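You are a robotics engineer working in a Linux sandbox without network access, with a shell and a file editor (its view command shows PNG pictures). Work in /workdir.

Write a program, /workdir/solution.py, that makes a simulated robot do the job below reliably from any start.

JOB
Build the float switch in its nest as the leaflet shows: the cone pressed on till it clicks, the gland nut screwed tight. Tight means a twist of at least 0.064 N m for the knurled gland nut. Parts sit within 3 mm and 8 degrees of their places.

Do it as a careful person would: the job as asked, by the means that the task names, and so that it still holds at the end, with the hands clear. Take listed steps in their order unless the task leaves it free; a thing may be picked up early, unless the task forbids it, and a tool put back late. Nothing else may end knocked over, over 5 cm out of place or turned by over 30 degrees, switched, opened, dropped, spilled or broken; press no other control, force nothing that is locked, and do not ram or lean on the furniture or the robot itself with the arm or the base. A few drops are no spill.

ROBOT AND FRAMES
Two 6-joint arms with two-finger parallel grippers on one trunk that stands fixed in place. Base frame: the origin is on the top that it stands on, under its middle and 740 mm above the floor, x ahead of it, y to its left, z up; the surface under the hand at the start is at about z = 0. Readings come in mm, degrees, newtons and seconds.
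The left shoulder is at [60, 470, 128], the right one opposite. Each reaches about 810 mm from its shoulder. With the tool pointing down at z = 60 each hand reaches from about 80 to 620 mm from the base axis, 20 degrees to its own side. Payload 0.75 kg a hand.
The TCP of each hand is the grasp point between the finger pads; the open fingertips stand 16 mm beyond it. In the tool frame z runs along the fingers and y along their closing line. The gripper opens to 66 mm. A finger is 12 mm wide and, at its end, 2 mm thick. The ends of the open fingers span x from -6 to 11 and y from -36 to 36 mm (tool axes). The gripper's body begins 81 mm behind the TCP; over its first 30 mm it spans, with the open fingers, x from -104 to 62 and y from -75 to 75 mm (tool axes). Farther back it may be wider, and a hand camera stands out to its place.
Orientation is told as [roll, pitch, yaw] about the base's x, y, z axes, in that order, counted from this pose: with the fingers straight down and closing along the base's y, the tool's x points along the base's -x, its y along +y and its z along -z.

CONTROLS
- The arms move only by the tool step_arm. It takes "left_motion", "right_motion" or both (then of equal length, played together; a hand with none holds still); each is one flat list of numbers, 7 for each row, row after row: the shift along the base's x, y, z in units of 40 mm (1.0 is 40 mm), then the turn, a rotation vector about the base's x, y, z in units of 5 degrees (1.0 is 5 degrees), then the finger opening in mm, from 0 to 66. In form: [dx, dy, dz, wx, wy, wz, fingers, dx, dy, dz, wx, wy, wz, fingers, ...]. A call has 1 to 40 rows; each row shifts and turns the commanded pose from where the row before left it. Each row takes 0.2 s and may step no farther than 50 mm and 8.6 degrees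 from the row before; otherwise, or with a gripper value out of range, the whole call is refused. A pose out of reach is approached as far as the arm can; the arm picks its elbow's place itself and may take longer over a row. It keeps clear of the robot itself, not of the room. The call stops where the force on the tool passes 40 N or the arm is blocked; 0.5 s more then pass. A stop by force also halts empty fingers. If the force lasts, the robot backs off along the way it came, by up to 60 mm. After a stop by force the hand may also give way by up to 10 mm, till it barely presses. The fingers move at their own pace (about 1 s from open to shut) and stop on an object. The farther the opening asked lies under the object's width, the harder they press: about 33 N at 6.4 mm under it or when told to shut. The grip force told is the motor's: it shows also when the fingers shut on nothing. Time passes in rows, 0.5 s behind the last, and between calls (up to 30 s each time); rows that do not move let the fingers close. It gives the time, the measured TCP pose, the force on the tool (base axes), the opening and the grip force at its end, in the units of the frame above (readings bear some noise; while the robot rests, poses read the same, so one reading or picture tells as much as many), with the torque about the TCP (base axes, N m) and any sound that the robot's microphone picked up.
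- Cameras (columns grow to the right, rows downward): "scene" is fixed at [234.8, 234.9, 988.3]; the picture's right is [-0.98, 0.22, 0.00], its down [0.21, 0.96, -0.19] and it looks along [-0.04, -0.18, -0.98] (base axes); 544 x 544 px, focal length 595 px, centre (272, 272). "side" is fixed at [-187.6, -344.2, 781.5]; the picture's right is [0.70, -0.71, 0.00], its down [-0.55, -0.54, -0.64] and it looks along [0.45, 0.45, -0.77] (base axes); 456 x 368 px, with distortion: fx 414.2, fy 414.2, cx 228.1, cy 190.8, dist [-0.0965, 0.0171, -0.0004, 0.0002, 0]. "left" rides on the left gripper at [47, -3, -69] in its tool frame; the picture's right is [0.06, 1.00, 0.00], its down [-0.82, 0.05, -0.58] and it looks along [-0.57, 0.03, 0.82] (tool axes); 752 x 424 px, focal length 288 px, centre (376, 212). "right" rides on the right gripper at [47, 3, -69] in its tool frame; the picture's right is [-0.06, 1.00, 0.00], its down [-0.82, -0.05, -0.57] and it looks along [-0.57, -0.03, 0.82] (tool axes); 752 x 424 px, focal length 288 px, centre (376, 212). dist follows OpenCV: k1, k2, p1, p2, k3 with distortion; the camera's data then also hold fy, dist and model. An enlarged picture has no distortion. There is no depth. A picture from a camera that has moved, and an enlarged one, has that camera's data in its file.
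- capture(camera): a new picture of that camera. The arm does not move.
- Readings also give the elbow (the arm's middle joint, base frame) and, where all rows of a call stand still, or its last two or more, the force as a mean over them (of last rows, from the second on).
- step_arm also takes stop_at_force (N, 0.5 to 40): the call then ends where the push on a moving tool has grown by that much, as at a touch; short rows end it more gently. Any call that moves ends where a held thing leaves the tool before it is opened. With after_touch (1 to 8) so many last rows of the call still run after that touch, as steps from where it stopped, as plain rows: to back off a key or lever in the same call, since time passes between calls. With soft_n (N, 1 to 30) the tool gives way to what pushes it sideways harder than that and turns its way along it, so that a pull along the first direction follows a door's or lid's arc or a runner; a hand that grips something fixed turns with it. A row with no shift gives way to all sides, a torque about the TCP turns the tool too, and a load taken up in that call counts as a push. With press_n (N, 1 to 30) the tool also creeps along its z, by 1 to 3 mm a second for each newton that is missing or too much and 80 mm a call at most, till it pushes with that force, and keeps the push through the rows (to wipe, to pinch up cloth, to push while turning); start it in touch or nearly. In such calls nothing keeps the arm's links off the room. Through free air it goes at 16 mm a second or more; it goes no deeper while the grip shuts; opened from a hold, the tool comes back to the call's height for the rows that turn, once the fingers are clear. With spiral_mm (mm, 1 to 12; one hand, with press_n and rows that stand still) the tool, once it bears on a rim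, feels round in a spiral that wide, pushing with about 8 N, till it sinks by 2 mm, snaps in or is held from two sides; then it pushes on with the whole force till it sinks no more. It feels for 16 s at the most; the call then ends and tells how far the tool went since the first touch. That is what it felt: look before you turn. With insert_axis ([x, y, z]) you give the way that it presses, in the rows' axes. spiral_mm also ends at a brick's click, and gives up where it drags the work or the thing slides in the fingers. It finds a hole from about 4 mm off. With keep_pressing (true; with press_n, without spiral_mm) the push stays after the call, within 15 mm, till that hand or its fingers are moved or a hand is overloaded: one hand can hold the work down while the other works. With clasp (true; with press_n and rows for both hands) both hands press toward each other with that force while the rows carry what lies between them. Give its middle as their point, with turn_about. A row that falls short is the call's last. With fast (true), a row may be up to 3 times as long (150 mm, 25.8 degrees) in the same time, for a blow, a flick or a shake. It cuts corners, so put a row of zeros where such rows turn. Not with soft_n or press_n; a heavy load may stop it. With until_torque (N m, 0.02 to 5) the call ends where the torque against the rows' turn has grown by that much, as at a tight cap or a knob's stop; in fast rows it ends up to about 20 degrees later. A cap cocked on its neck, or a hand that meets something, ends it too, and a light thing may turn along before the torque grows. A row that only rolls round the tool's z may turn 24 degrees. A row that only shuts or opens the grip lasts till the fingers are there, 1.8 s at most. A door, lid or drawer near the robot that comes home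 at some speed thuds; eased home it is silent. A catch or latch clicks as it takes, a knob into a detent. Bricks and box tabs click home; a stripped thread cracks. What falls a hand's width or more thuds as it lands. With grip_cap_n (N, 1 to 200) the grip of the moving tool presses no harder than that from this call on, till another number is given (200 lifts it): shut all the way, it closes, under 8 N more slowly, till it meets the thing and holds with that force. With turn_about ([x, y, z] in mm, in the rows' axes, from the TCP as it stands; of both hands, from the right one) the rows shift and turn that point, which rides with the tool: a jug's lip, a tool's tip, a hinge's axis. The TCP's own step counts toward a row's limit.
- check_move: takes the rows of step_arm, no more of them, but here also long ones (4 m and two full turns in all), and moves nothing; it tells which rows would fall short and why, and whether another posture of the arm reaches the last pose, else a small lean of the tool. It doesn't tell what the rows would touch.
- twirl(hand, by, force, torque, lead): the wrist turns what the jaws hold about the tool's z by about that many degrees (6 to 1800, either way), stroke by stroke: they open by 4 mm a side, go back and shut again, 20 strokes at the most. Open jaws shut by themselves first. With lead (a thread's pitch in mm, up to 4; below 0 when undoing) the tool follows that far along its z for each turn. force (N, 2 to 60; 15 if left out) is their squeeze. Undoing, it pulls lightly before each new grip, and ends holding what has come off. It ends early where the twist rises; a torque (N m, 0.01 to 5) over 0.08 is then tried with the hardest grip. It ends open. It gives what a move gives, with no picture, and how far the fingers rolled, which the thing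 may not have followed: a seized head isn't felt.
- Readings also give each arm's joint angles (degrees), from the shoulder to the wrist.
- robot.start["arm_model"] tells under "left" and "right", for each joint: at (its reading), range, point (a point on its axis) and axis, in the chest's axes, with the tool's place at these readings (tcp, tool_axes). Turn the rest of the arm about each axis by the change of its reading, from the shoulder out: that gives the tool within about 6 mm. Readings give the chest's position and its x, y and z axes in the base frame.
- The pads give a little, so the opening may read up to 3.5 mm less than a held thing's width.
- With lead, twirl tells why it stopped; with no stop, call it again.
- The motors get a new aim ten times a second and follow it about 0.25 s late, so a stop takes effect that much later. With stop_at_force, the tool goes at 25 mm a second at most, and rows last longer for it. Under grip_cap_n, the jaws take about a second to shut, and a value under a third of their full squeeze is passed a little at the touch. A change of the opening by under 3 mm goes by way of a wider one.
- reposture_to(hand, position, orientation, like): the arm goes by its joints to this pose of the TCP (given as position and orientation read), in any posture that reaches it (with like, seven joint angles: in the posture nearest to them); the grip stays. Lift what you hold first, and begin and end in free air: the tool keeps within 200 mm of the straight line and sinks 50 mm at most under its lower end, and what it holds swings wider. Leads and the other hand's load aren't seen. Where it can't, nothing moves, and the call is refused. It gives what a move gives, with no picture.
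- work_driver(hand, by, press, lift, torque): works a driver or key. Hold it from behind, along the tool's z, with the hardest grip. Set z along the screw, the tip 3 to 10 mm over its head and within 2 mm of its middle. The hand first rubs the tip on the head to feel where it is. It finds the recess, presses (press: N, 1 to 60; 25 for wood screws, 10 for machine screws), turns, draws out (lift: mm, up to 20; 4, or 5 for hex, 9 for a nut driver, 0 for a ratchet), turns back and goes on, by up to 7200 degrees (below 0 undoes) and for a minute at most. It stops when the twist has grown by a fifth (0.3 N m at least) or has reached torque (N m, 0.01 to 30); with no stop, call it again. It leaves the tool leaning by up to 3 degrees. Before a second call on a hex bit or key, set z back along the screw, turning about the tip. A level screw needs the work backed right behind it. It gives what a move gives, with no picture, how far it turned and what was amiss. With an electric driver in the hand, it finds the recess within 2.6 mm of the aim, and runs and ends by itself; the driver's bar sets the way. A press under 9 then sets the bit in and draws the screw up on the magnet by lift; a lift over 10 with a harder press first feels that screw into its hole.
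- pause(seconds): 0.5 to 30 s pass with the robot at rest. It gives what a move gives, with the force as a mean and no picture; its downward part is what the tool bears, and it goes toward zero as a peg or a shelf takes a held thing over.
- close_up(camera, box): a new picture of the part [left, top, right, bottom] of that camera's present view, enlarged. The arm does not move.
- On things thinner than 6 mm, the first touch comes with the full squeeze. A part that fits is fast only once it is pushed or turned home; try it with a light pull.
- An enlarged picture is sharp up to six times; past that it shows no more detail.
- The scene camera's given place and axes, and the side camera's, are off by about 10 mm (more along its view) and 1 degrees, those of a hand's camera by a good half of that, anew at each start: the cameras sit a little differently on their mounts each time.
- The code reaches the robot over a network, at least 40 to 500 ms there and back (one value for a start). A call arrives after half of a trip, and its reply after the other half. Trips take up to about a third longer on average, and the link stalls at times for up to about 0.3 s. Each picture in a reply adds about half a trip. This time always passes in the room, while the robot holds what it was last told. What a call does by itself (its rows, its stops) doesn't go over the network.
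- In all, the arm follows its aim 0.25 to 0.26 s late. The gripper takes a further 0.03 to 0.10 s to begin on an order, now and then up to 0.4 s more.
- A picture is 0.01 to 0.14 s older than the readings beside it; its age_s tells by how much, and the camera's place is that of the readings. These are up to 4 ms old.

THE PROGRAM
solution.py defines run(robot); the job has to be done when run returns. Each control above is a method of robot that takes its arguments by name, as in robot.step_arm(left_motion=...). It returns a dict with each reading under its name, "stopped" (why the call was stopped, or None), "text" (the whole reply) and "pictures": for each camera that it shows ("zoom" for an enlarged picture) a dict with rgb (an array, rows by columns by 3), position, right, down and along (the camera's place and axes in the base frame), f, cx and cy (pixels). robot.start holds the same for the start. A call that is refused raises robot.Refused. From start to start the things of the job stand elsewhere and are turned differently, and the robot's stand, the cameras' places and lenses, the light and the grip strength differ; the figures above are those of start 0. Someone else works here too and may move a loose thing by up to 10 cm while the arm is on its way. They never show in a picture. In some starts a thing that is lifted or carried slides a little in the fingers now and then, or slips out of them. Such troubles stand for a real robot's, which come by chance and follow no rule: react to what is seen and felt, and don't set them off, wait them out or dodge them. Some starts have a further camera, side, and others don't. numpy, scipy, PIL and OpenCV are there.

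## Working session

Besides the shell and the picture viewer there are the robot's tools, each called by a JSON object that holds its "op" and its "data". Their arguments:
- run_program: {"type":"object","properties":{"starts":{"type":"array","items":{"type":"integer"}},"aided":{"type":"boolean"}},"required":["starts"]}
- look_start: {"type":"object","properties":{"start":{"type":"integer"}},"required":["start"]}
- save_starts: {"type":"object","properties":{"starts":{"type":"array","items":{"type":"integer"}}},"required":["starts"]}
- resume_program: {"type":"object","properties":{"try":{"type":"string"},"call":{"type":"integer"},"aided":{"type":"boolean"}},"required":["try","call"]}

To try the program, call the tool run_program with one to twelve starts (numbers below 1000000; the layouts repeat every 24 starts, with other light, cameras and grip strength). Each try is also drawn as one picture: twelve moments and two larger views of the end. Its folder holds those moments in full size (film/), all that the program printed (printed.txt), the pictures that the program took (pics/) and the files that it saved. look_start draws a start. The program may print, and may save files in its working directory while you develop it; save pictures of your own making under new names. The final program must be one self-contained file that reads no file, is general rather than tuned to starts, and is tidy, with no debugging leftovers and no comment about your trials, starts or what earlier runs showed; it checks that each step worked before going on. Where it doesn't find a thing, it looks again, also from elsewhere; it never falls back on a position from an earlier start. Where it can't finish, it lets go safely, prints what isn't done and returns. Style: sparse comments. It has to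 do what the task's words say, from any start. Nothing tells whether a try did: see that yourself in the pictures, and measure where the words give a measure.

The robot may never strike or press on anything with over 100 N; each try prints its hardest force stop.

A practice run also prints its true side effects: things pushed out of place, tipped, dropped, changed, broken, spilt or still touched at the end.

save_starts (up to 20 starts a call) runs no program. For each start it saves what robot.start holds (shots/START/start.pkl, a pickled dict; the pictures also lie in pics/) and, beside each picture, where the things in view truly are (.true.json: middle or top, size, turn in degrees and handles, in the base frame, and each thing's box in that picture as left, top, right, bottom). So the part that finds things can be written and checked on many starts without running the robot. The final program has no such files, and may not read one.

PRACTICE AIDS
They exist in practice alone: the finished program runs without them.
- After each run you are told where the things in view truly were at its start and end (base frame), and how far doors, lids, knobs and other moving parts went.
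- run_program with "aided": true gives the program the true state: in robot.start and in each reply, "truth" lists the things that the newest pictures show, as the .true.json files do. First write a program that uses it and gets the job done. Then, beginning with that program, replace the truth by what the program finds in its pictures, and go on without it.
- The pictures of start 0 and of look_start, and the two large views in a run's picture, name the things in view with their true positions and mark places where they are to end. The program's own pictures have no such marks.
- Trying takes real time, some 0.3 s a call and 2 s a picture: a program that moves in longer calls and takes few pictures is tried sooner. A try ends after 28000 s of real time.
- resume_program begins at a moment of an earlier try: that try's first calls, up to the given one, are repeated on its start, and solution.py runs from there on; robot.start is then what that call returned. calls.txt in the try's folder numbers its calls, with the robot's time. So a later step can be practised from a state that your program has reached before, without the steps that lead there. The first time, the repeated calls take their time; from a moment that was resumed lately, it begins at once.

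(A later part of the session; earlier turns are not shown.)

```bash
cd /workdir; cat dev/e_arm.py dev/b_models.py; cat dev/n9.py; cat runs/037_start8/log.txt | cut -c1-220
```

```text
# ---------------------------------------------------------------- moving an arm

class Arm:
    """Drives one arm in true poses: its joints' zero offsets, their play and their softness are made up for."""
    STIFFNESS = np.array([43, 265, 227, 10, 37, 10.4])

    def __init__(self, robot, side):
        self.robot, self.side = robot, side
        self.linkage = Linkage(robot.start["arm_model"][side], np.array(robot.start["chest position"]))
        self.offsets, self.slack, self.strain = np.zeros((3, 6))
        self.opening, self.level = 66.0, 0.0
        self.held, self.hold, self.heard = None, None, False
        self.read(robot.start)
        self.command = Pose(self.told.p, DOWN if norm(unturn(self.told.R @ DOWN)) < 3 * DEG else self.told.R)

    def read_pose(self, told):
        self.told, self.q = told, self.linkage.joints(told)

    def read(self, reply):
        R = Rotation.from_euler("xyz", reply[self.side + "_orientation"], degrees=True).as_matrix() @ DOWN
        self.read_pose(Pose(reply[self.side + "_position"], R))
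        self.gap, self.force = reply[self.side + "_finger_gap"], np.array(reply[self.side + "_force"])
        self.twist, self.squeeze = reply[self.side + "_moment"][2], reply[self.side + "_gripper_force"]
        return reply

    @property
    def pose(self):
        return self.linkage.chain(self.q + self.offsets)[0]

    @property
    def stance(self):
        return self.linkage.stance(self.pose)

    @property
    def lag(self):
        return wrap(self.linkage.joints(self.command) - self.q)

    def play(self, q):
        radius = self.linkage.upper * math.cos(q[1]) + self.linkage.fore * math.cos(q[1] - q[2])
        return np.array([0.11, radius / 440, np.interp(radius, (440, 560), (0.33, 0.1)), 0.1, 0.15, 0.1]) * DEG

    def rows_to(self, orders):
        """The rows that lead the joints' commands through orders, each with the command that it leaves."""
        rows, last = [], self.command
        for order in orders:
            aim = self.linkage.chain(order)[0]
            step = last.to(aim)
            rolls = norm(step[:3]) < 0.3 and norm(np.cross(step[3:], aim.R[:, 2])) < 0.1 * DEG
            count = math.ceil(max(norm(step[:3]) / 48, norm(step[3:]) / (22 if rolls else 8.4) / DEG, 1e-6))
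            rows += [[*step[:3] / 40 / count, *step[3:] / (5 * DEG) / count, self.opening]] * count
            last = aim
        return rows

    def send(self, rows, **options):
        for k in range(0, len(rows), 40):
            sag = self.lag - self.slack - self.strain
            motion = [float(v) for row in rows[k:k + 40] for v in row]
            reply = self.read(self.robot.step_arm(**{self.side + "_motion": motion}, **options))
            self.heard |= "snap" in reply["text"] or "click" in reply["text"]
            line = [self.command]
            for row in rows[k:k + 40]:
                step = np.array(row[:6]) * np.repeat([40, 5 * DEG], 3)
                line += [line[-1].moved(step * (n + 1) / 8) for n in range(8)] if reply["stopped"] else [line[-1].moved(step)]
            if not reply["stopped"]:
                self.command = line[-1]
                continue
            # A stop leaves the command where the tool is, or on the rows' line as far along as the tool got.
            nearest = min(line, key=lambda pose: norm(pose.to(self.told) * np.repeat([1, 100], 3)))
            self.command = nearest if "row's line" in reply["text"] else self.told
            self.slack, self.strain = self.lag - sag, np.zeros(6)
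            return False
        return True

    def still(self, count):
        return [[0] * 6 + [self.opening]] * count

    def steer(self, goals, **options):
        """Moves the joints through goals, given as their readings."""
        orders, q, sag = [], self.q, self.lag - self.slack
        for goal in goals:
            goal = q + wrap(goal - q)
            self.slack = np.where(np.abs(goal - q) > 0.02 * DEG, np.sign(goal - q) * self.play(goal), self.slack)
            orders.append(goal + sag + self.slack)
            q = goal
        return self.send(self.rows_to(orders) + self.still(1), **options)

    def glide(self, poses, **options):
        return self.steer([self.linkage.joints(pose) - self.offsets for pose in poses], **options)

    def straight(self, goal, pace=10.0, **options):
        """Moves in a line, by pace mm a row at most."""
        start = self.pose
        step = start.to(goal)
        count = math.ceil(max(norm(step[:3]) / pace, norm(step[3:]) / (6 * DEG), 1e-6))
        return self.glide([start.moved(step * (k + 1) / count) for k in range(count)], **options)

    def jacobian(self):
        tool, axes, places = self.linkage.chain(self.q + self.offsets)
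        return np.hstack([np.cross(axes, tool.p - places), axes]).T

    def nudge(self, shift, pace=10.0, joints=(0, 1, 2)):
        """Shifts the tool a little while the wrist, which moves in jerks, keeps still."""
        change, rows = np.zeros(6), slice(len(joints))
        change[list(joints)] = np.linalg.solve(self.jacobian()[rows][:, joints], shift[rows])
        count = math.ceil(norm(shift) / pace + 1e-6)
        return self.steer([self.q + change * (k + 1) / count for k in range(count)])

    def path(self, corners, goal):
        """Poses a row apart along corner stances, slow at each corner, from the present pose to goal."""
        stances = []
        for a, b in zip(corners, corners[1:]):
            d = np.abs(b - a)
            twist = math.hypot(b[0] + b[3] - a[0] - a[3], 2 * d[4])
            span = max(math.hypot(d[0] * max(a[1], b[1]), *d[1:3]) / 34, twist / (7.5 * DEG))
            count = math.ceil(span + 2.5)
            speeds = np.minimum(np.minimum(np.arange(count), np.arange(count)[::-1]) + 0.7, 3)
            stances += list(a + np.outer(np.cumsum(speeds) / speeds.sum(), b - a))
        first, final = self.linkage.pose(corners[0]).to(self.pose), self.linkage.pose(corners[-1]).to(goal)
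        shares = (np.arange(len(stances)) + 1) / len(stances)
        return [self.linkage.pose(s).moved((1 - t) * first + t * final) for s, t in zip(stances, shares)]

    def settle(self, goal, tolerance, at=(0, 0, 0), slop=1.5):
        """Closes in on goal with the point at (in the tool's frame). It may end too low by slop."""
        gain, before = 1.0, np.zeros(3)
        for attempt in range(9):
            miss, twist = goal(at) - self.pose(at), norm(self.pose.to(goal)[3:])
            level = -1.0 < miss[2] < slop
            if miss @ before < -0.5 * (before @ before):
                gain = max(0.7 * gain, 0.4)
            if norm(miss) * gain > 6 or twist > (1.0 + 0.2 * attempt) * DEG:
                self.straight(goal)
            elif norm(miss[:2]) > tolerance or not level:
                self.nudge(gain * miss, joints=(0, 2) if level else (0, 1, 2))
            else:
                return
            before = miss
        if norm(goal(at) - self.pose(at)) > 5:
            raise Failed(f"the {self.side} hand doesn't get to its place")

    def bear(self, force):
        """Sets the downward push (N) of a tool that rests on something, and takes the twist off its wrist."""
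        J, play = self.jacobian(), self.play(self.q)
        strain, slack = J[2] * -force / 1000 / self.STIFFNESS, np.clip(self.slack, -play, play)
        slack[1:3] = (np.sign(strain) * play)[1:3]
        sunk = self.level - self.pose.p[2] if self.strain.any() else 0
        change = strain + slack - self.strain - self.slack - np.linalg.solve(J, np.eye(6)[2] * sunk)
        change[5] = -self.lag[5]
        self.strain, self.slack, self.level = strain, slack, self.pose.p[2]
        return self.shift(change, math.ceil(norm(J[:3] @ change) / 5 + 1e-6))

    def roll(self, angle, pace=21 * DEG, **options):
        return self.shift(np.eye(6)[5] * angle, math.ceil(abs(angle) / pace), **options)

    def shift(self, change, count, **options):
        """Changes the joints' commands in count rows."""
        order = self.q + self.lag
        return self.send(self.rows_to([order + change * (k + 1) / count for k in range(count)]) + self.still(1), **options)

    def set_fingers(self, opening):
        self.opening = opening
        self.send(self.still(2))

# ---------------------------------------------------------------- the things (mm, z = 0 at their foot)

SHAPES = {
    "nest": [box("grey", 55, 50, 0, 8), Lathe("grey", [(37, 8), (37, 19.3), (27.1, 19.3), (25.6, 17.8), (25.6, 8)])],
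    "cup": [Lathe("orange", [(0, 0), (23.5, 0), (25, 1.5), (25, 14.5), (28, 14.5), (29.5, 16), (29.5, 34.2),
                             (26.3, 34.2), (26.3, 49), (25.3, 50), (23, 50), (23, 16), (14.3, 16), (14.3, 4), (0, 4)])],
    "guide": [Lathe("white", [(10.5, 0), (13, 0), (14, 0.8), (14, 49.2), (13, 50), (10.5, 50)])],
    "ball": [Sphere("steel", 7.4, 13.5)],  # the part of it that doesn't mirror the mat
    "carrier": [Lathe("blue", [(14.3, 0), (19, 0), (19, 10.2), (0, 10.2), (0, 7), (14.3, 7)]),
                box("black", 13.8, 5.45, 10.2, 24.1)],
    "gasket": [Lathe("black", [(27.2, 0), (30, 0), (30, 8), (27.2, 8)])],
    "cone": [Lathe("orange", [(27, 0), (30, 0), (30, 26), (12.5, 49.4), (7.7, 49.4), (7.7, 59.3), (0, 59.3), (0, 45),
                              (27, 25)])],
    "nut": [Lathe("black", [(8, 0), (12.4, 0), (12.4, 13.5), (10.5, 17.1), (7.5, 19.4), (3.8, 20.6), (0, 21), (0, 12),
                            (8, 12)], smooth=(3, 4, 5))],
    "rest": [box("tan", 22, 22, 0, 12)],
    "mast": [Lathe("grey", [(0, 0), (49.5, 0), (49.5, 40), (44, 46), (0, 46)], smooth=(2, 3))],
}

# tips: the fingertips' height when they grip it; seat, mouth: its foot's height when home, and where it begins to enter
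Part = namedtuple("Part", "title radius height tips width opening onto seat mouth")
PARTS = {
    "cup": Part("float cup", 29.5, 50, 38, 52.6, 66, "nest", 8, 19.3),
    "guide": Part("ball guide", 14, 50, 43, 28, 42, "cup", 12, 24),
    "ball": Part("steel ball", 10, 20, 5, 20, 31, "guide", 12, 62),
    "carrier": Part("microswitch carrier", 19, 28, 6, 38, 52, "guide", 55, 62),
    "gasket": Part("gasket", 30, 8, 2, 60, 66, "cup", 42.2, 58),
    "cone": Part("cone", 30, 60, 51, 15.4, 30, "cup", 50, 58),
    "nut": Part("gland nut", 12.5, 22, 7, 24.4, 40, "cone", 100, 109.3),
}

# How things look from afar, in the order of the search: colour, level, inner and outer radius
BLOBS = {"nest": ("grey", 8, 0, 52), "cup": ("orange", 28, 0, 29), "cone": ("orange", 25, 0, 29),
         "carrier": ("blue", 8, 0, 19), "guide": ("white", 35, 0, 13), "rest": ("tan", 10, 0, 20),
         "nut": ("dark", 10, 0, 11), "gasket": ("dark", 4, 26.5, 30.5), "ball": ("steel", 12, 0, 7)}


def fingers(gap):
    """The two fingers in the tool frame, and the blocks that carry them."""
    solids = []
    for side in (-1, 1):
        corners = [(7.65, 0, 16), (-2.45, 0, 16), (7.65, 1.3, 16), (-2.45, 1.3, 16),
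                   (16.4, 4.4, -29), (-18.4, 4.4, -29), (16.4, 21.95, -29), (-18.4, 21.95, -29)]
        root = [(x, y, z) for x, z in ((12, -26), (19, -40), (19, -60), (-20, -29), (-32, -66)) for y in (6, 50)]
        for points, lines in ((corners, ((0, 1), (1, 5), (2, 6))), (root, ())):
            solids.append(Block("black", (np.array(points) + [0, gap / 2, 0]) * [1, side, 1], lines))
    return solids

def run(robot):
    job, _calls[0], _n[0] = pickle.load(open(RESUME, 'rb')); r = _Robot(robot); job.bench.robot = r
    for arm in job.bench.arms.values(): arm.robot = r
    try:
        for dx, dy, tilt in ((1.2, 0, 0), (-1.2, 0, 0), (0, 1.3, 0), (0, -1.3, 0), (0, 0, 3), (2.2, 0, 0), (0, 2.2, 0), (-2.2, 0, 0)):
            log('TRIAL', dx, dy, tilt)
            arm = job.arm
            if not arm.held: job.tried = []; job.pick('gasket'); arm = job.arm
            target = job.line_up(arm, job.bring(arm))
            target = target.moved(np.r_[arm.pose.R[:, 0] * dx * [1, 1, 0] + arm.pose.R[:, 1] * dy, arm.pose.R[:, 1] * tilt * DEG])
            arm.settle(target.shifted(UP * 19.3) @ arm.hold.inv(), 0.45, arm.hold.p, 2.5)
            job.insert(arm, target)
            job.let_go(arm)
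            if not job.inspect(arm, 'gasket'): break
    except Exception: log(traceback.format_exc())
    _flush()
TRIAL 1.2 0 0
travel(right, [123.76 -59.7  120.77]) -> None miss [ 0.53 -0.01  0.28 -0.24 -0.5   0.01] stance [ 81.24 415.26 120.49   3.54 -11.93] #147(+1) t227
   [45] gasket sup 0.55 n 510 loc 0.00 at [ 2.09  0.21 17.72] tilt [-12.12  -0.27] yaw -135
   [45] cup sup 0.79 n 374 loc 0.00 at [123.05 -57.35   8.03] tilt [0.05 0.09] yaw 145
landmark(right, ., gasket, [124.04 -57.82  42.2 ]) -> [123.09 -57.27  42.23]  #148(+0) t227
settle([123.06 -58.98 120.79], 1.50, [ 2.09  0.21 17.72], 4) -> None miss [-0.63 -0.01  0.39] [ 0.34 -0.36 -0.1 ] #148(+0) t227
settle([123.06 -58.98  79.29], 1.00, [ 2.09  0.21 17.72], 2) -> None miss [ 0.33 -0.25  0.81] [ 0.06 -0.01 -0.31] #150(+2) t230
   [46] gasket sup 0.56 n 490 loc 0.00 at [ 2.11  0.19 17.72] tilt [-12.18  -0.35] yaw -135
   [46] cup sup 0.77 n 279 loc 0.00 at [123.49 -57.49   8.2 ] tilt [0.07 0.34] yaw 145
landmark(right, ., gasket, [123.09 -57.27  42.23]) -> [123.55 -57.2   42.37]  #151(+0) t230
settle([123.48 -58.9   79.44], 0.45, [ 2.11  0.19 17.72], 2.50) -> None miss [-0.11  0.25  1.19] [0.03 0.2  0.02] #154(+3) t234
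line_up(right, [123.09 -57.27  42.23]) -> [123.55 -57.2   42.37] gap 58.8 F [ 1.3  8.7 -2.4] foot [123.66 -57.45  60.48] tilt [-0.2   0.03] #154(+6) t234
settle([123.38 -60.07  79.44], 0.45, [ 2.11  0.19 17.72], 2.50) -> None miss [-0.16  0.14  0.45] [ 0.01 -0.09 -0.04] #160(+6) t240
   [47] gasket sup 0.60 n 233 loc 0.00 at [ 2.15  0.18 17.88] tilt [-12.34  -0.44] yaw -134
insert(right, [123.45 -58.36  42.37]) -> True gap 58.8 F [-1.  -3.4  2. ] foot [123.75 -57.75  55.44] tilt [0.16 0.85] #163(+3) t243
set_fingers(64.50) -> None gap 64.8 sq 0.2 F [-1.4 -4.4 -0.1] z 72.9 #164(+1) t244
travel(right, [124.04 -33.82 120.  ]) -> None miss [ 1.07 -1.2  -0.43  0.17 -0.14 -0.12] stance [ 81.81 441.98 120.43   8.31   0.17] #166(+1) t250
   [48] cup sup 0.79 n 416 loc 0.00 at [123.14 -57.51   7.5 ] tilt [0.06 0.16] yaw 145
landmark(right, ., gasket, [124.04 -57.82  42.2 ]) -> [123.19 -57.37  41.78]  #167(+0) t250
   [49] gasket sup 0.66 n 176 loc 0.00 at [122.82 -57.44  41.13] tilt [-0.94 -0.35] yaw 150
inspect(right, gasket) -> True  #167(+2) t250
TRIAL -1.2 0 0
choose(gasket, [124.04 -57.82  42.2 ], True) -> ((right, 4.89, 0.00), 25.85)  #167(+0) t250
travel(right, [124.3 -59.3 120.2]) -> None miss [-0.39  0.34 -0.09  0.33  0.27 -0.36] stance [  81.04  415.52  120.29 -160.68   -0.37] #168(+1) t258
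   [50] nest sup 0.75 n 280 loc 0.95 at [123.4  -57.99  -1.49] tilt [-0.46 -0.2 ] yaw 135
settle([123.67 -59.67  71.9 ], 2.00) -> None miss [ 0.  -0.2 -0.5] [-0.12 -0.09  0.35] #171(+2) t261
   [51] nest sup 0.74 n 166 loc 0.94 at [123.53 -58.54  -0.87] tilt [-0.09 -0.1 ] yaw 135
settle([123.82 -60.15  69.46], 1.20) -> None miss [0.09 0.37 0.64] [ 0.37 -0.13  0.5 ] #173(+1) t262
settle([123.82 -60.15  59.46], 0.90) -> None miss [-0.13 -0.27  0.12] [ 0.17 -0.01 -0.3 ] #175(+1) t264
set_fingers(0) -> None gap 58.4 sq 33.8 F [ 0.6 -4.1  1.3] z 59.4 #176(+1) t266
pick(gasket) -> True gap 58.4 offsets [ 1.55 -0.09 -0.08 -3.46 -0.13  0.33] #177(+10) t268
travel(right, [123.92 -58.99 120.92]) -> None miss [ 0.33 -0.87  0.27 -0.23 -0.02  0.16] stance [  81.22  416.86  120.65 -161.2     0.06] #178(+1) t271
   [52] gasket sup 0.61 n 478 loc 0.00 at [ 0.21  0.08 17.17] tilt [-0.83 -0.86] yaw -50
   [52] cup sup 0.76 n 283 loc 0.00 at [122.7  -59.07   8.32] tilt [-0.03 -0.18] yaw 145
landmark(right, ., gasket, [123.85 -58.32  42.2 ]) -> [122.68 -59.22  42.47]  #179(+0) t271
settle([122.67 -59.33 120.53], 1.50, [ 0.24  0.14 17.26], 4) -> None miss [-0.82  0.31 -0.22] [-0.29  0.44  0.2 ] #180(+1) t272
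settle([122.67 -59.33  79.03], 1.00, [ 0.24  0.14 17.26], 2) -> None miss [-0.12  0.15  1.38] [-0.02 -0.16  0.1 ] #183(+3) t276
   [53] gasket sup 0.58 n 460 loc 0.00 at [ 0.19  0.15 17.05] tilt [-1.27 -0.48] yaw -50
   [53] cup sup 0.67 n 287 loc 0.00 at [122.58 -59.01   8.02] tilt [-0.03 -0.22] yaw 145
landmark(right, ., gasket, [122.68 -59.22  42.47]) -> [122.55 -59.2   42.22]  #184(+0) t276
settle([122.51 -59.03  78.57], 0.45, [ 0.19  0.15 17.05], 2.50) -> None miss [-0.3   0.06  0.81] [-0.66 -0.2   0.21] #190(+6) t283
line_up(right, [122.68 -59.22  42.47]) -> [122.55 -59.2   42.22] gap 58.4 F [-1.3 -5.8  0.3] foot [122.85 -59.26  60.7 ] tilt [ 0.2  -0.66] #190(+11) t283
settle([122.71 -60.21  78.57], 0.45, [ 0.19  0.15 17.05], 2.50) -> None miss [-0.07 -0.42 -0.07] [-0.72 -0.32 -0.09] #199(+9) t292
   [54] gasket sup 0.63 n 279 loc 0.00 at [ 0.25  0.16 17.  ] tilt [-1.51 -0.4 ] yaw -50
insert(right, [122.76 -60.39  42.22]) -> True gap 58.4 F [-1.2 -9.9 -1.1] foot [122.75 -59.97  56.11] tilt [ 0.24 -0.12] #201(+2) t294
set_fingers(64.50) -> None gap 64.4 sq 0.0 F [-1.5 -5.7  0.6] z 72.9 #202(+1) t295
travel(right, [128.02 -81.96 120.  ]) -> None miss [ 0.34  1.88 -1.47  0.08  0.05  0.09] stance [  80.06  392.14  121.47 -160.15   -0.08] #204(+1) t300
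   [55] cup sup 0.76 n 402 loc 0.00 at [122.65 -59.     8.11] tilt [-0.1  -0.21] yaw 145
landmark(right, ., gasket, [123.85 -58.32  42.2 ]) -> [122.56 -59.19  42.29]  #205(+0) t300
   [56] gasket sup 0.71 n 195 loc 0.00 at [122.64 -59.17  41.91] tilt [ 0.04 -0.05] yaw 150
inspect(right, gasket) -> True  #205(+2) t300
TRIAL 0 1.3 0
choose(gasket, [123.85 -58.32  42.2 ], True) -> ((right, 4.89, 0.00), 25.95)  #205(+0) t300
travel(right, [124.11 -59.8  120.2 ]) -> None miss [-2.17 -0.92 -1.17 -0.41 -0.2   0.06] stance [  80.84  416.53  121.37 -160.9     0.43] #206(+1) t304
   [57] nest sup 0.76 n 271 loc 0.94 at [123.31 -58.25  -0.99] tilt [-0.44 -0.19] yaw 135
settle([123.56 -59.86  72.32], 2.00) -> None miss [ 0.54 -0.4   0.34] [-0.17  0.17 -0.1 ] #209(+2) t307
   [58] nest sup 0.75 n 168 loc 0.96 at [123.4  -58.9   -0.56] tilt [-0.15 -0.09] yaw 135
settle([123.68 -60.45  69.71], 1.20) -> None miss [-0.51  0.7  -0.03] [ 0.16  0.11 -0.24] #211(+1) t308
settle([123.68 -60.45  59.71], 0.90) -> None miss [-0.35  0.32  0.91] [ 0.27 -0.12  0.07] #213(+1) t310
set_fingers(0) -> None gap 58.4 sq 32.8 F [-2.4 -9.6  0.4] z 59.0 #214(+1) t312
pick(gasket) -> True gap 58.4 offsets [ 1.52 -0.05 -0.06 -3.43 -0.11  0.27] #215(+10) t314
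travel(right, [123.91 -59.29 120.26]) -> None miss [-0.44 -1.03  0.1  -0.12  0.09 -0.22] stance [  81.12  416.84  120.16 -161.17   -0.04] #216(+1) t317
   [59] gasket sup 0.60 n 482 loc 0.00 at [ 0.28  0.05 16.61] tilt [-0.59 -0.83] yaw -50
   [59] cup sup 0.74 n 281 loc 0.00 at [122.58 -59.34   8.51] tilt [-0.01 -0.15] yaw 145
landmark(right, ., gasket, [123.72 -58.6   42.2 ]) -> [122.57 -59.47  42.63]  #217(+0) t317
settle([122.78 -59.55 120.04], 1.50, [ 0.28  0.05 16.61], 4) -> None miss [-1.06  0.27  0.4 ] [-0.21  0.45 -0.39] #218(+1) t318
settle([122.78 -59.55  78.54], 1.00, [ 0.28  0.05 16.61], 2) -> None miss [0.3  0.21 0.58] [-0.2  -0.09  0.21] #220(+2) t321
   [60] gasket sup 0.58 n 464 loc 0.00 at [ 0.3   0.08 16.4 ] tilt [-1.31 -0.76] yaw -50
   [60] cup sup 0.70 n 287 loc 0.00 at [122.65 -59.48   8.17] tilt [ 0.  -0.2] yaw 145
landmark(right, ., gasket, [122.57 -59.47  42.63]) -> [122.65 -59.65  42.35]  #221(+0) t321
settle([122.8  -59.57  78.12], 0.45, [ 0.27  0.07 16.47], 2.50) -> None miss [ 0.07 -0.77  0.55] [-0.77 -0.18  0.4 ] #230(+9) t331
line_up(right, [122.57 -59.47  42.63]) -> [122.65 -59.65  42.35] gap 58.4 F [-1.7 -9.1 -1.9] foot [122.58 -58.89  61.09] tilt [ 0.18 -0.77] #230(+13) t331
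settle([124.08 -59.36  78.1 ], 0.45, [ 0.27  0.07 16.47], 2.50) -> None miss [-0.09 -0.38  0.12] [-0.78 -0.08  0.4 ] #234(+4) t335
   [61] gasket sup 0.64 n 269 loc 0.00 at [ 0.3   0.17 16.41] tilt [-1.17 -0.84] yaw -50
insert(right, [123.93 -59.44  42.33]) -> True gap 58.4 F [ -2.3 -10.9   5.7] foot [123.27 -58.97  56.31] tilt [0.28 0.03] #239(+5) t340
set_fingers(64.50) -> None gap 64.4 sq 0.0 F [-1.  -1.7  2.8] z 70.1 #240(+1) t342
travel(right, [127.89 -82.23 120.  ]) -> None miss [ 0.25 -0.81 -0.73 -0.03  0.11 -0.14] stance [  80.13  394.52  120.73 -159.98    0.01] #242(+1) t346
   [62] cup sup 0.80 n 400 loc 0.00 at [123.01 -58.77   8.5 ] tilt [-0.08 -0.17] yaw 145
landmark(right, ., gasket, [123.72 -58.6   42.2 ]) -> [122.94 -58.92  42.63]  #243(+0) t346
   [63] gasket sup 0.70 n 317 loc 0.00 at [122.89 -59.21  48.78] tilt [0.94 7.44] yaw 150
travel(right, [147.36 -54.43 120.  ]) -> None miss [-0.65  1.56  0.47 -0.24  0.27  0.02] stance [ 78.   423.35 119.53 -68.02  -0.31] #244(+1) t352
   [64] cup sup 0.80 n 403 loc 0.00 at [123.66 -58.65   8.11] tilt [ 0.16 -0.11] yaw 145
landmark(right, ., gasket, [123.72 -58.6   42.2 ]) -> [123.79 -58.74  42.29]  #245(+0) t352
   [65] gasket sup 0.67 n 299 loc 0.00 at [123.6  -59.23  48.34] tilt [1.04 7.75] yaw 151
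travel(right, [115.51 -36.05 120.  ]) -> None miss [ 0.96 -0.19  1.57 -0.05 -0.66 -0.19] stance [ 82.84 437.65 118.43  27.35  -0.27] #246(+1) t357
   [66] cup sup 0.77 n 377 loc 0.00 at [123.48 -58.24   8.34] tilt [0.   0.11] yaw 145
landmark(right, ., gasket, [123.72 -58.6   42.2 ]) -> [123.48 -58.14  42.49]  #247(+0) t357
   [67] gasket sup 0.63 n 302 loc 0.00 at [123.46 -58.74  48.4 ] tilt [0.92 8.  ] yaw 151
inspect(right, gasket) -> False  #247(+6) t357
```

```bash
cd /workdir; cat dev/g_bench.py; cat dev/z_debug.py
```

```text
# ---------------------------------------------------------------- the bench: looking at it and moving over it

def cube(middle, half):
    return middle + half * np.array([(x, y, z) for x in (-1, 1) for y in (-1, 1) for z in (-1, 1)], float)


class Bench:
    PARKINGS = (0, 35, -35, 60)

    def __init__(self, robot):
        self.robot = robot
        self.arms = {side: Arm(robot, side) for side in ("left", "right")}
        self.pictures = robot.start["pictures"]
        self.calibration = Calibration(self.arms.values(), self.pictures)
        self.gains, self.loose, self.built = {}, {}, {}
        self.fixed = [(0, 0, 50, 45), (0, 0, 45, 60), (0, 0, 35, 100)]
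        for arm in self.arms.values():
            x, y, _ = arm.linkage.shoulder
            self.fixed += [(x, y, 108, 25), (x, y, 80, 170), (x - 120, y, 85, 85)]
        self.overview = self.pictures["scene"]
        self.leaflet = None

    # -- what stands where

    def place(self, name):
        if name in self.built:
            return self.calibration.place("nest") @ self.built[name]
        return self.calibration.place(self.loose.get(name, name))

    def missing(self, name):
        return name not in {*self.loose, *self.built, *(arm.held for arm in self.arms.values())}

    def posts(self, without=()):
        posts = []
        for name in {*self.loose, *self.built} - {*without}:
            x, y, z = self.place(name).p
            sizes = {"nest": [(74, 10), (37, 20)], "rest": [(31, 14)]}.get(name) or [PARTS[name][1:3]]
            posts += [(x, y, radius, z + height) for radius, height in sizes]
        return posts

    def hand_balls(self, arm, gap=None, load=None):
        balls = hand_balls(arm.opening if gap is None else gap)
        name, hold = load or (arm.held, arm.hold)
        if name:
            part = PARTS[name]
            size = min(part.radius, part.height / 2 + 2, 15)
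            ring = [(part.radius - size) * np.array([math.cos(a), math.sin(a)]) for a in np.arange(8) * math.pi / 4]
            centres = hold([(*xy, z) for xy in ring for z in (size - 2, part.height / 2)])
            balls = np.vstack([balls, np.column_stack([centres, np.full(len(centres), size)])])
        return balls

    def arm_balls(self, arm):
        return arm.linkage.balls(arm.stance[None], self.hand_balls(arm))[0][0]

    def other(self, arm):
        return self.arms["left" if arm.side == "right" else "right"]

    def room(self, arm, gap=None, load=None, without=(), alone=False):
        other = np.zeros((0, 4)) if alone else self.arm_balls(self.other(arm))
        return Room(arm.linkage, self.hand_balls(arm, gap, load), self.fixed, self.posts(without), self.leaflet, other)

    # -- moving

    def travel(self, arm, goal, without=(), comfort=50):
        room = self.room(arm, without=without)
        start, end = arm.stance, arm.linkage.stance(goal)
        corners, clear = room.route(start, end, comfort)
        if clear < min(4, room.clearance([start, end]).min() - 3):
            raise Failed(f"there is no clear way for the {arm.side} arm")
        if not arm.glide(arm.path(corners, goal)):
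            raise Failed(f"the {arm.side} arm was stopped on its way")

    def park(self, arm, inward=0):
        """Folds an arm up beside the bench, out of the cameras' and the other arm's way."""
        bearing = -math.copysign(DEG, arm.linkage.shoulder[1]) * inward
        stances = np.array([(bearing + b * DEG, radius, z, roll * DEG, 0) for b in (0, -15, 15, -30, 30)
                            for radius, z in ((250, 280), (250, 340)) for roll in (0, -90, 90)])
        merit = np.minimum(self.room(arm, alone=True).clearance(stances), 70) - 0.5 * np.arange(len(stances))
        goal = arm.linkage.pose(stances[np.argmax(merit)])
        if norm(goal.p - arm.pose.p) > 30:
            self.travel(arm, goal, comfort=70)

    # -- looking

    def view_of(self, eye, picture):
        view = View(picture, self.calibration.camera(eye), self.gains.get(eye))
        self.gains[eye] = view.gain
        return view

    def view(self, eye, around=None):
        """A new picture; enlarged round some points, if they are given."""
        if around is not None:
            whole = self.view_of(eye, self.pictures[eye])
            uv = np.clip(whole.project(around), 0, whole.size)
            share = max(*np.ptp(uv, axis=0) / whole.size, 0.2 if eye == "scene" else 0.36)
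        if around is None or share > 0.85:
            reply = self.robot.capture(camera=eye)
            picture = self.pictures[eye] = reply["pictures"][eye]
            self.gains.pop(eye, None)
        else:
            half = whole.size * share / 2
            middle = np.clip((uv.min(0) + uv.max(0)) / 2, half, whole.size - half)
            reply = self.robot.close_up(camera=eye, box=[int(v) for v in (*middle - half, *middle + half)])
            picture = reply["pictures"]["zoom"]
        if eye in self.arms:
            self.arms[eye].read_pose(View.told_camera(picture) @ self.calibration.told[eye].inv())
        return self.view_of(eye, picture)

    def hiders(self, eye, name, near):
        """The known things that may stand between a camera and the named thing."""
        things = [(SHAPES[n], self.place(n)) for n in {*self.loose, *self.built, "mast"} - {name, "rest"}
                  if norm(self.place(n).p - near) < 130]
        if eye in self.arms:
            arm = self.arms[eye]
            things.append((fingers(arm.gap), arm.pose))
            if arm.held and arm.held != name:
                things.append((SHAPES[arm.held], arm.pose @ arm.hold))
        return things

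    def blind(self, eye, view):
        """Marks where a picture shows the robot or the leaflet."""
        mask = np.zeros(view.image.shape[:2], np.uint8)
        foot, axis, radius = POLE
        balls = [(*foot + axis * t, radius) for t in range(-60, 600, 12)]
        balls += [(x, y, z, 0.9 * r) for x, y, r, h in self.fixed for z in (h / 4, h * 0.6)]
        balls += [ball for arm in self.arms.values() if arm.side != eye for ball in self.arm_balls(arm) + [0, 0, 0, 12]]
        for *centre, radius in balls:
            if view.camera.inv()(centre)[2] > radius:
                cv2.circle(mask, [int(v) for v in view.project(centre)], int(radius * view.scale(centre)), 1, -1)
        corners = [self.leaflet(leaflet_face(np.linspace(-214, 214, 12), np.linspace(-8, 310, 12)))]
        corners.append(self.leaflet(LEAFLET.corners))
        outlines = [np.vstack(corners)]
        if eye in self.arms:
            outlines += [self.arms[eye].pose(solid.corners) for solid in fingers(self.arms[eye].gap)]
        for points in outlines:
            points = points[view.camera.inv()(points)[:, 2] > 5]
            if len(points) > 2:
                cv2.fillConvexPoly(mask, cv2.convexHull(view.project(points).astype(np.int32)), 1)
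        return mask

    def identify(self, eye, view, name, guess, doubt, least=0.15):
        """Fits a thing near a guess; gives nothing unless it shows clearly."""
        hiders = self.hiders(eye, name, guess.p)
        pose, score = locate(view, SHAPES[name], guess, min(2.5 * doubt[:2].max() + 6, 70), hiders)
        if score < 0.25:
            return None
        spread = np.r_[2 + doubt[2] / 2, 2 + doubt[2] / 2, doubt[2:] + [0.3, 0.003, 0.003, 0]]
        yaws = [0]
        if name in ("nest", "carrier", "rest"):
            spread[5] = max(spread[5], 0.03) if doubt[5] < 0.2 else 0.15
            yaws = [0] if doubt[5] < 0.2 else np.arange(0, math.pi, math.pi / 8)
        found = max((fit(view, SHAPES[name], pose.moved(np.r_[np.zeros(5), yaw]), spread, hiders, 80) for yaw in yaws),
                    key=lambda f: f.support)
        return found if found.support * score > least and found.count >= 20 else None

    def enter(self, eye, name, camera, found, anew):
        if anew:
            self.loose[name] = name if name == "nest" else (name, len(self.calibration.sightings))
        self.calibration.note(eye, self.loose[name], camera, found)

    def sight(self, eye, name, margin):
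        """Looks at a loose thing where it is thought to be, learns from that, and gives its pose as seen."""
        if name in self.built:
            nest = self.sight(eye, "nest", 3)
            return nest and upright(nest.p, nest.yaw) @ self.built[name]
        guess, doubt = self.place(name), self.calibration.doubt(eye, self.loose[name])
        size = (75, 75, 12) if name == "nest" else (PARTS[name].radius,) * 2 + (PARTS[name].height / 2,)
        view = self.view(eye, cube(guess.p + UP * size[2], np.array(size) + margin + 2 * doubt[:3]))
        least = {"nest": 0.25, "nut": 0.11, "ball": 0.11}.get(name, 0.15)
        found = self.identify(eye, view, name, guess, doubt + [margin / 3, margin / 3, 0, 0, 0, 0], least)
        if found:
            moved = name != "nest" and norm((found.pose.p - guess.p)[:2] / doubt[:2]) > 5
            self.enter(eye, name, view.camera, found, moved)
            return self.calibration.camera(eye) @ view.camera.inv() @ found.pose

    def sight_fingers(self, arm, picture=None):
        if picture is None:
            view = self.view(arm.side, arm.pose(cube(np.array([2, 0, 0]), np.array([12, arm.gap / 2 + 8, 18]))))
        else:
            view = self.view_of(arm.side, picture)
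        view.camera = self.calibration.mount(arm.side)
        slot = self.calibration.slots[arm.side]
        spread = np.sqrt(np.diag(self.calibration.covariance)[slot]) + np.array([0.5] * 3 + [0.002] * 3)
        found = fit(view, fingers(arm.gap), Pose(), spread, tries=200)
        if found.support > 0.45:
            self.calibration.note(arm.side, "fingers", view.camera, found)
        return found.support > 0.45

    def sight_mast(self):
        doubt = self.calibration.doubt("scene", "mast")
        view = self.view("scene", cube(UP * 20, 70 + 1.5 * doubt[0]))
        top = [([Lathe("black", [(0, 46), (44, 46), (36, 100), (0, 100)])], Pose())]
        guesses = [Pose((x, y, 0)) for x in np.arange(-2, 3) * doubt[0] for y in np.arange(-2, 3) * doubt[1]]
        found = max((fit(view, SHAPES["mast"], guess, [8, 8, 3, 0.01, 0.01, 0.01], [(s, guess) for s, _ in top])
                     for guess in guesses), key=lambda f: f.support)
        if found.support > 0.35:
            self.calibration.note("scene", "mast", view.camera, found)

    def sight_leaflet(self):
        self.leaflet, score = find_leaflet(self.view_of("scene", self.overview))
        if score < 0.3:
            self.leaflet = Pose((0, 0, -1000))

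    def sight_nest_floor(self, eye):
        """The ball shows bright on the nest's dark floor, if it lies there."""
        nest = self.place("nest")
        view = self.view(eye, cube(nest.p + UP * 15, 40))
        grid = np.stack(np.meshgrid(*[np.arange(-48, 49) / 2] * 2, [21.5]), -1)[:, :, 0]
        light = view.sample(view.project(nest(grid)))[..., 1]
        radius = np.hypot(grid[..., 0], grid[..., 1])
        bright = ramp(light / np.median(light[radius < 24]), 1.3, 1.8) * (radius < 24)
        disc = (radius[33:-33, 33:-33] < 7.5).astype(float)
        score = cv2.filter2D(bright.astype(float), -1, disc / disc.sum()) * (radius < 16)
        if score.max() > 0.3:
            self.built["ball"] = Pose(grid[score > 0.93 * score.max()].mean(0) * [1, 1, 0] + UP * 8)

    def search(self, eye):
        """Looks for the missing things in one wide picture, and makes sure of each in an enlarged one."""
        view = self.view(eye)
        if eye == "scene":
            self.overview = self.pictures[eye]
        blind = self.blind(eye, view)
        for name in BLOBS:
            if name == "ball" and self.missing(name) and "nest" in self.loose and not self.built:
                self.sight_nest_floor(eye)
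            if not self.missing(name):
                continue
            taken = np.array(self.posts()).reshape(-1, 4) * [1, 1, 0.7, 1]
            view.camera = self.calibration.camera(eye)
            looks = 0
            for spot, _ in blobs(view, *BLOBS[name], blind):
                if (np.hypot(*(taken[:, :2] - spot[:2]).T) < taken[:, 2]).any():
                    continue
                close = self.view(eye, cube(spot + UP * BLOBS[name][1], 1.2 * BLOBS[name][3] + 20))
                doubt = np.array([3, 3, 3, 0.01, 0.01, 1.0]) * ([1] * 6 if eye == "scene" else [2.5, 2.5, 2, 3, 3, 1])
                rivals = ("cup", "cone") if name in ("cup", "cone") else (name,)
                fits = [(self.identify(eye, close, n, Pose(spot), doubt), n) for n in rivals]
                found, seen = max(fits, key=lambda f: f[0].support if f[0] else 0)
                if found and self.missing(seen):
                    self.enter(eye, seen, close.camera, found, True)
                taken, looks = np.vstack([taken, [*spot[:2], 12, 0]]), looks + 1
                if not self.missing(name) or looks == 4:
                    break

    def lookouts(self):
        """Names cameras to search with: the one above, with the arms out of its way, then the hands' over the bench."""
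        for inward in self.PARKINGS:
            for arm in sorted(self.arms.values(), key=lambda a: self.room(a).clearance(a.stance)[0]):
                self.park(arm, inward)
            yield "scene"
        for arm in self.arms.values():
            self.park(self.other(arm))
            for bearing, radius in ((25, 330), (55, 250), (55, 420), (85, 400), (85, 250), (115, 380)):
                bearing = -math.copysign(bearing * DEG, arm.linkage.shoulder[1])
                stances = np.array([(bearing, radius, z, roll * DEG, 0) for z in (230, 300) for roll in (0, -60, 60)])
                clear = self.room(arm).clearance(stances)
                if clear.max() > 40:
                    self.travel(arm, arm.linkage.pose(stances[np.argmax(clear > 40)]), comfort=70)
                    yield arm.side

    def survey(self, names):
        for eye in self.lookouts():
            self.search(eye)
            if not any(map(self.missing, names)):
                return

    def free_spots(self, radius):
        """Places where the mat lies bare, those near the nest first."""
        view = self.view_of("scene", self.overview)
        spots = np.stack(np.meshgrid(np.arange(-100, 450, 25), np.arange(-400, 401, 25), [0.0]), -1).reshape(-1, 3)
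        uv = view.project(spots[:, None] + radius * np.array([(x, y, 0) for x in (-1, 0, 1) for y in (-1, 0, 1)]))
        bare = ((likeness("mat", view.sample(uv)) > 0.5) & view.within(uv)).all(1)
        apart = post_distance(np.column_stack([spots, spots[:, 2]]), self.posts() + self.fixed) > radius + 10
        return sorted(spots[bare & apart], key=lambda spot: norm(spot - self.place("nest").p))
import pickle, time, os, traceback, builtins
np.set_printoptions(precision=2, suppress=True, linewidth=200)
_out = open('log.txt', 'w', buffering=1)
def _p(*a): builtins.print(*a, file=_out)
_fit, _locate, _n, _calls, _clock = fit, locate, [0], [0], [0]
def _name(solids): return next((k for k, v in SHAPES.items() if v is solids), 'fingers')
_last = {}
def _flush():
    if _last:
        view = _last['view']; im = np.clip(view.image[:, :, ::-1], 0, 255).astype(np.uint8).copy(); y = 14
        keep = view.camera
        for k, (solids, r, hiders, sc, cam) in _last['fits'].items():
            view.camera = cam
            for u in visible_edges(view, solids, r.pose, hiders, 6.0)[1]:
                x0, y0 = int(round(u[0])), int(round(u[1])); im[y0:y0 + 1, x0:x0 + 1] = (0, 255, 255) if r.support > .3 else (255, 0, 255)
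            t = f"{k} sup {r.support:.2f} n {r.count} loc {sc:.2f}"
            cv2.putText(im, t, (4, y), 0, .55, (255, 255, 255), 1); y += 17
            _p(f"   [{_last['n']}] {t} at {r.pose.p} tilt {r.pose.R[:2, 2] / DEG} yaw {r.pose.yaw / DEG:.0f}")
        view.camera = keep
        cv2.putText(im, str(_last['n']), (im.shape[1] - 50, 20), 0, .7, (0, 255, 255), 2)
        cv2.imwrite(f"v{_last['n']:03d}.jpg", im, [1, 88]); _last.clear()
def _enter(view):
    if _last.get('view') is not view:
        _flush(); _n[0] += 1; _last.update(view=view, fits={}, n=_n[0], sc={})
def locate(view, solids, guess, reach, hiders=()):
    _enter(view); p, s = _locate(view, solids, guess, reach, hiders); k = _name(solids); _last['sc'][k] = s
    _last['fits'].setdefault(k, (solids, Fit(p), hiders, s, view.camera)); return p, s
def fit(view, solids, guess, spread, hiders=(), tries=40):
    _enter(view); r = _fit(view, solids, guess, spread, hiders, tries); k = _name(solids)
    if k not in _last['fits'] or r.support >= _last['fits'][k][1].support: _last['fits'][k] = (solids, r, hiders, _last['sc'].get(k, 0), view.camera)
    return r
def log(*a): _flush(); _p(*a)
def print(*a): log('!!', *a); builtins.print(*a)
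class _Robot:
    Refused = None
    def __init__(s, robot): s.r = robot; s.start = robot.start; s.Refused = robot.Refused
    def __getstate__(s): return {}
    def __getattr__(s, k):
        if k.startswith('__') or k == 'r': raise AttributeError(k)
        def call(**o):
            r = getattr(s.r, k)(**o); _calls[0] += 1; _clock[0] = r.get('clock', _clock[0]); s.last = r
            extra = [l for l in r['text'].split('\n') if l and not l.startswith(('left_', 'right_', 'chest', 'clock', 'left joints allow', 'right joints allow'))]
            if k == 'step_arm' and (r['stopped'] or extra): log('   >>', _calls[0], extra)
            if k == 'step_arm' and r.get('truth'):
                _p('       T', *[f"{t['name'].split()[-1]} z{t['centre'][2]:.1f} y{t.get('yaw', 0):.1f} t{t.get('tilt', 0):.1f}" for t in r['truth'] if t['name'].split()[-1] in ('cup', 'cone', 'nut', 'carrier')])
            return r
        return call
def _fmt(v):
    if isinstance(v, Arm): return v.side
    if isinstance(v, Pose): return f'{v.p}'
    if isinstance(v, (tuple, list)): return '(' + ', '.join(map(_fmt, v)) + ')'
    if isinstance(v, (float, np.floating)): return f'{v:.2f}'
    return str(v) if isinstance(v, (str, int, bool, np.bool_, type(None), np.ndarray)) else '.'
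def _trace(cls, name, after=None, before=None):
    if not hasattr(cls, name): return
    f = getattr(cls, name)
    def g(self, *a, **k):
        if before: before(self, *a)
        c0 = _calls[0]
        try: r = f(self, *a, **k)
        except Failed as e: log(f'{name}{_fmt(a)} FAILED {e} #{_calls[0]} t{_clock[0]:.0f}'); raise
        log(f'{name}{_fmt(a)} -> {_fmt(r)}', after(self, r, *a) if after else '', f'#{_calls[0]}(+{_calls[0] - c0}) t{_clock[0]:.0f}'); return r
    g.__name__ = name; setattr(cls, name, g)
_U = np.array([1, 1, 1, DEG, DEG, DEG])
import sys, types
_mod = sys.modules['sol'] = types.ModuleType('sol')
for _k, _v in list(globals().items()):
    if isinstance(_v, type) and _v.__module__ == __name__: _v.__module__ = 'sol'; setattr(_mod, _k, _v)
def _save(job, *a):
    log('==', _fmt(a), f'#{_calls[0]} t{_clock[0]:.0f}')
    try: pickle.dump((job, _calls[0], _n[0]), open(f'state_{_calls[0]}.pkl', 'wb'))
    except Exception as e: log('no state', e)
def _hold(j, r, arm, *a): return f'gap {arm.gap} F {arm.force} foot {(arm.pose @ arm.hold).p} tilt {(arm.pose @ arm.hold).R[:2, 2] / DEG}' if arm.hold else ''
for _m in ('choose', 'practise', 'set_down', 'inspect', 'back_off', 'landmark'): _trace(Job, _m)
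_trace(Job, 'turn_nut', lambda j, r, *a: f'turned {j.turned / DEG:.0f}')
_trace(Job, 'pick', lambda j, r, *a: f'gap {j.arm.gap} offsets {j.arm.offsets / DEG}')
for _m in ('line_up', 'insert'): _trace(Job, _m, _hold)
_trace(Job, 'add', before=_save); _trace(Job, 'fit_in', before=_save); _trace(Job, 'tighten', before=_save)
_trace(Arm, 'set_fingers', lambda arm, r, *a: f'gap {arm.gap} sq {arm.squeeze} F {arm.force} z {arm.pose.p[2]:.1f}')
_trace(Bench, 'survey', lambda b, r, *a: {k: b.place(k).p.round().tolist() for k in {**b.loose, **b.built}})
_trace(Bench, 'travel', lambda b, r, arm, goal, *a: f'miss {arm.pose.to(goal) / _U} stance {arm.stance / [DEG, 1, 1, DEG, DEG]}')
_trace(Arm, 'settle', lambda arm, r, goal, tol, at=(0, 0, 0), *a: f'miss {goal(at) - arm.pose(at)} {arm.pose.to(goal)[3:] / DEG}')
_trace(Arm, 'bear', lambda arm, r, *a: f'z {arm.pose.p[2]:.1f} F {arm.force} Mz {arm.twist} q6 {arm.q[5] / DEG:.0f} lag {arm.lag / DEG}')
_trace(Arm, 'roll', lambda arm, r, *a: f'z {arm.pose.p[2]:.1f} F {arm.force} Mz {arm.twist} q6 {arm.q[5] / DEG:.1f}')
_steps, _steer = [], Arm.steer
def steer(self, goals, **o):
    before = self.q, self.slack.copy(), self.lag
    r = _steer(self, goals, **o); _steps.append((self.side, len(goals), *before, goals[-1], self.q, self.slack.copy(), self.lag, self.twist)); return r
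Arm.steer = steer
_send = Arm.send
def send(self, rows, **o):
    r = _send(self, rows, **o)
    if len(rows) == 1 and self.strain.any(): _p(f'     twist {self.twist} lag6 {self.lag[5] / DEG:.2f}')
    return r
Arm.send = send
_run = run
RESUME = None
def run(robot):
    try:
        if RESUME:
            job, _calls[0], _n[0] = pickle.load(open(RESUME, 'rb')); r = _Robot(robot); job.bench.robot = r
            for arm in job.bench.arms.values(): arm.robot = r
            if job.arm.held: name = job.arm.held; job.fit_in(job.arm); job.done.append(name); job.steps.pop(0)
            job.run()
        else: _run(_Robot(robot))
    except Exception: log(traceback.format_exc()); builtins.print(traceback.format_exc()[-600:])
    finally: _flush(); pickle.dump(_steps, open('steps.pkl', 'wb'))
```

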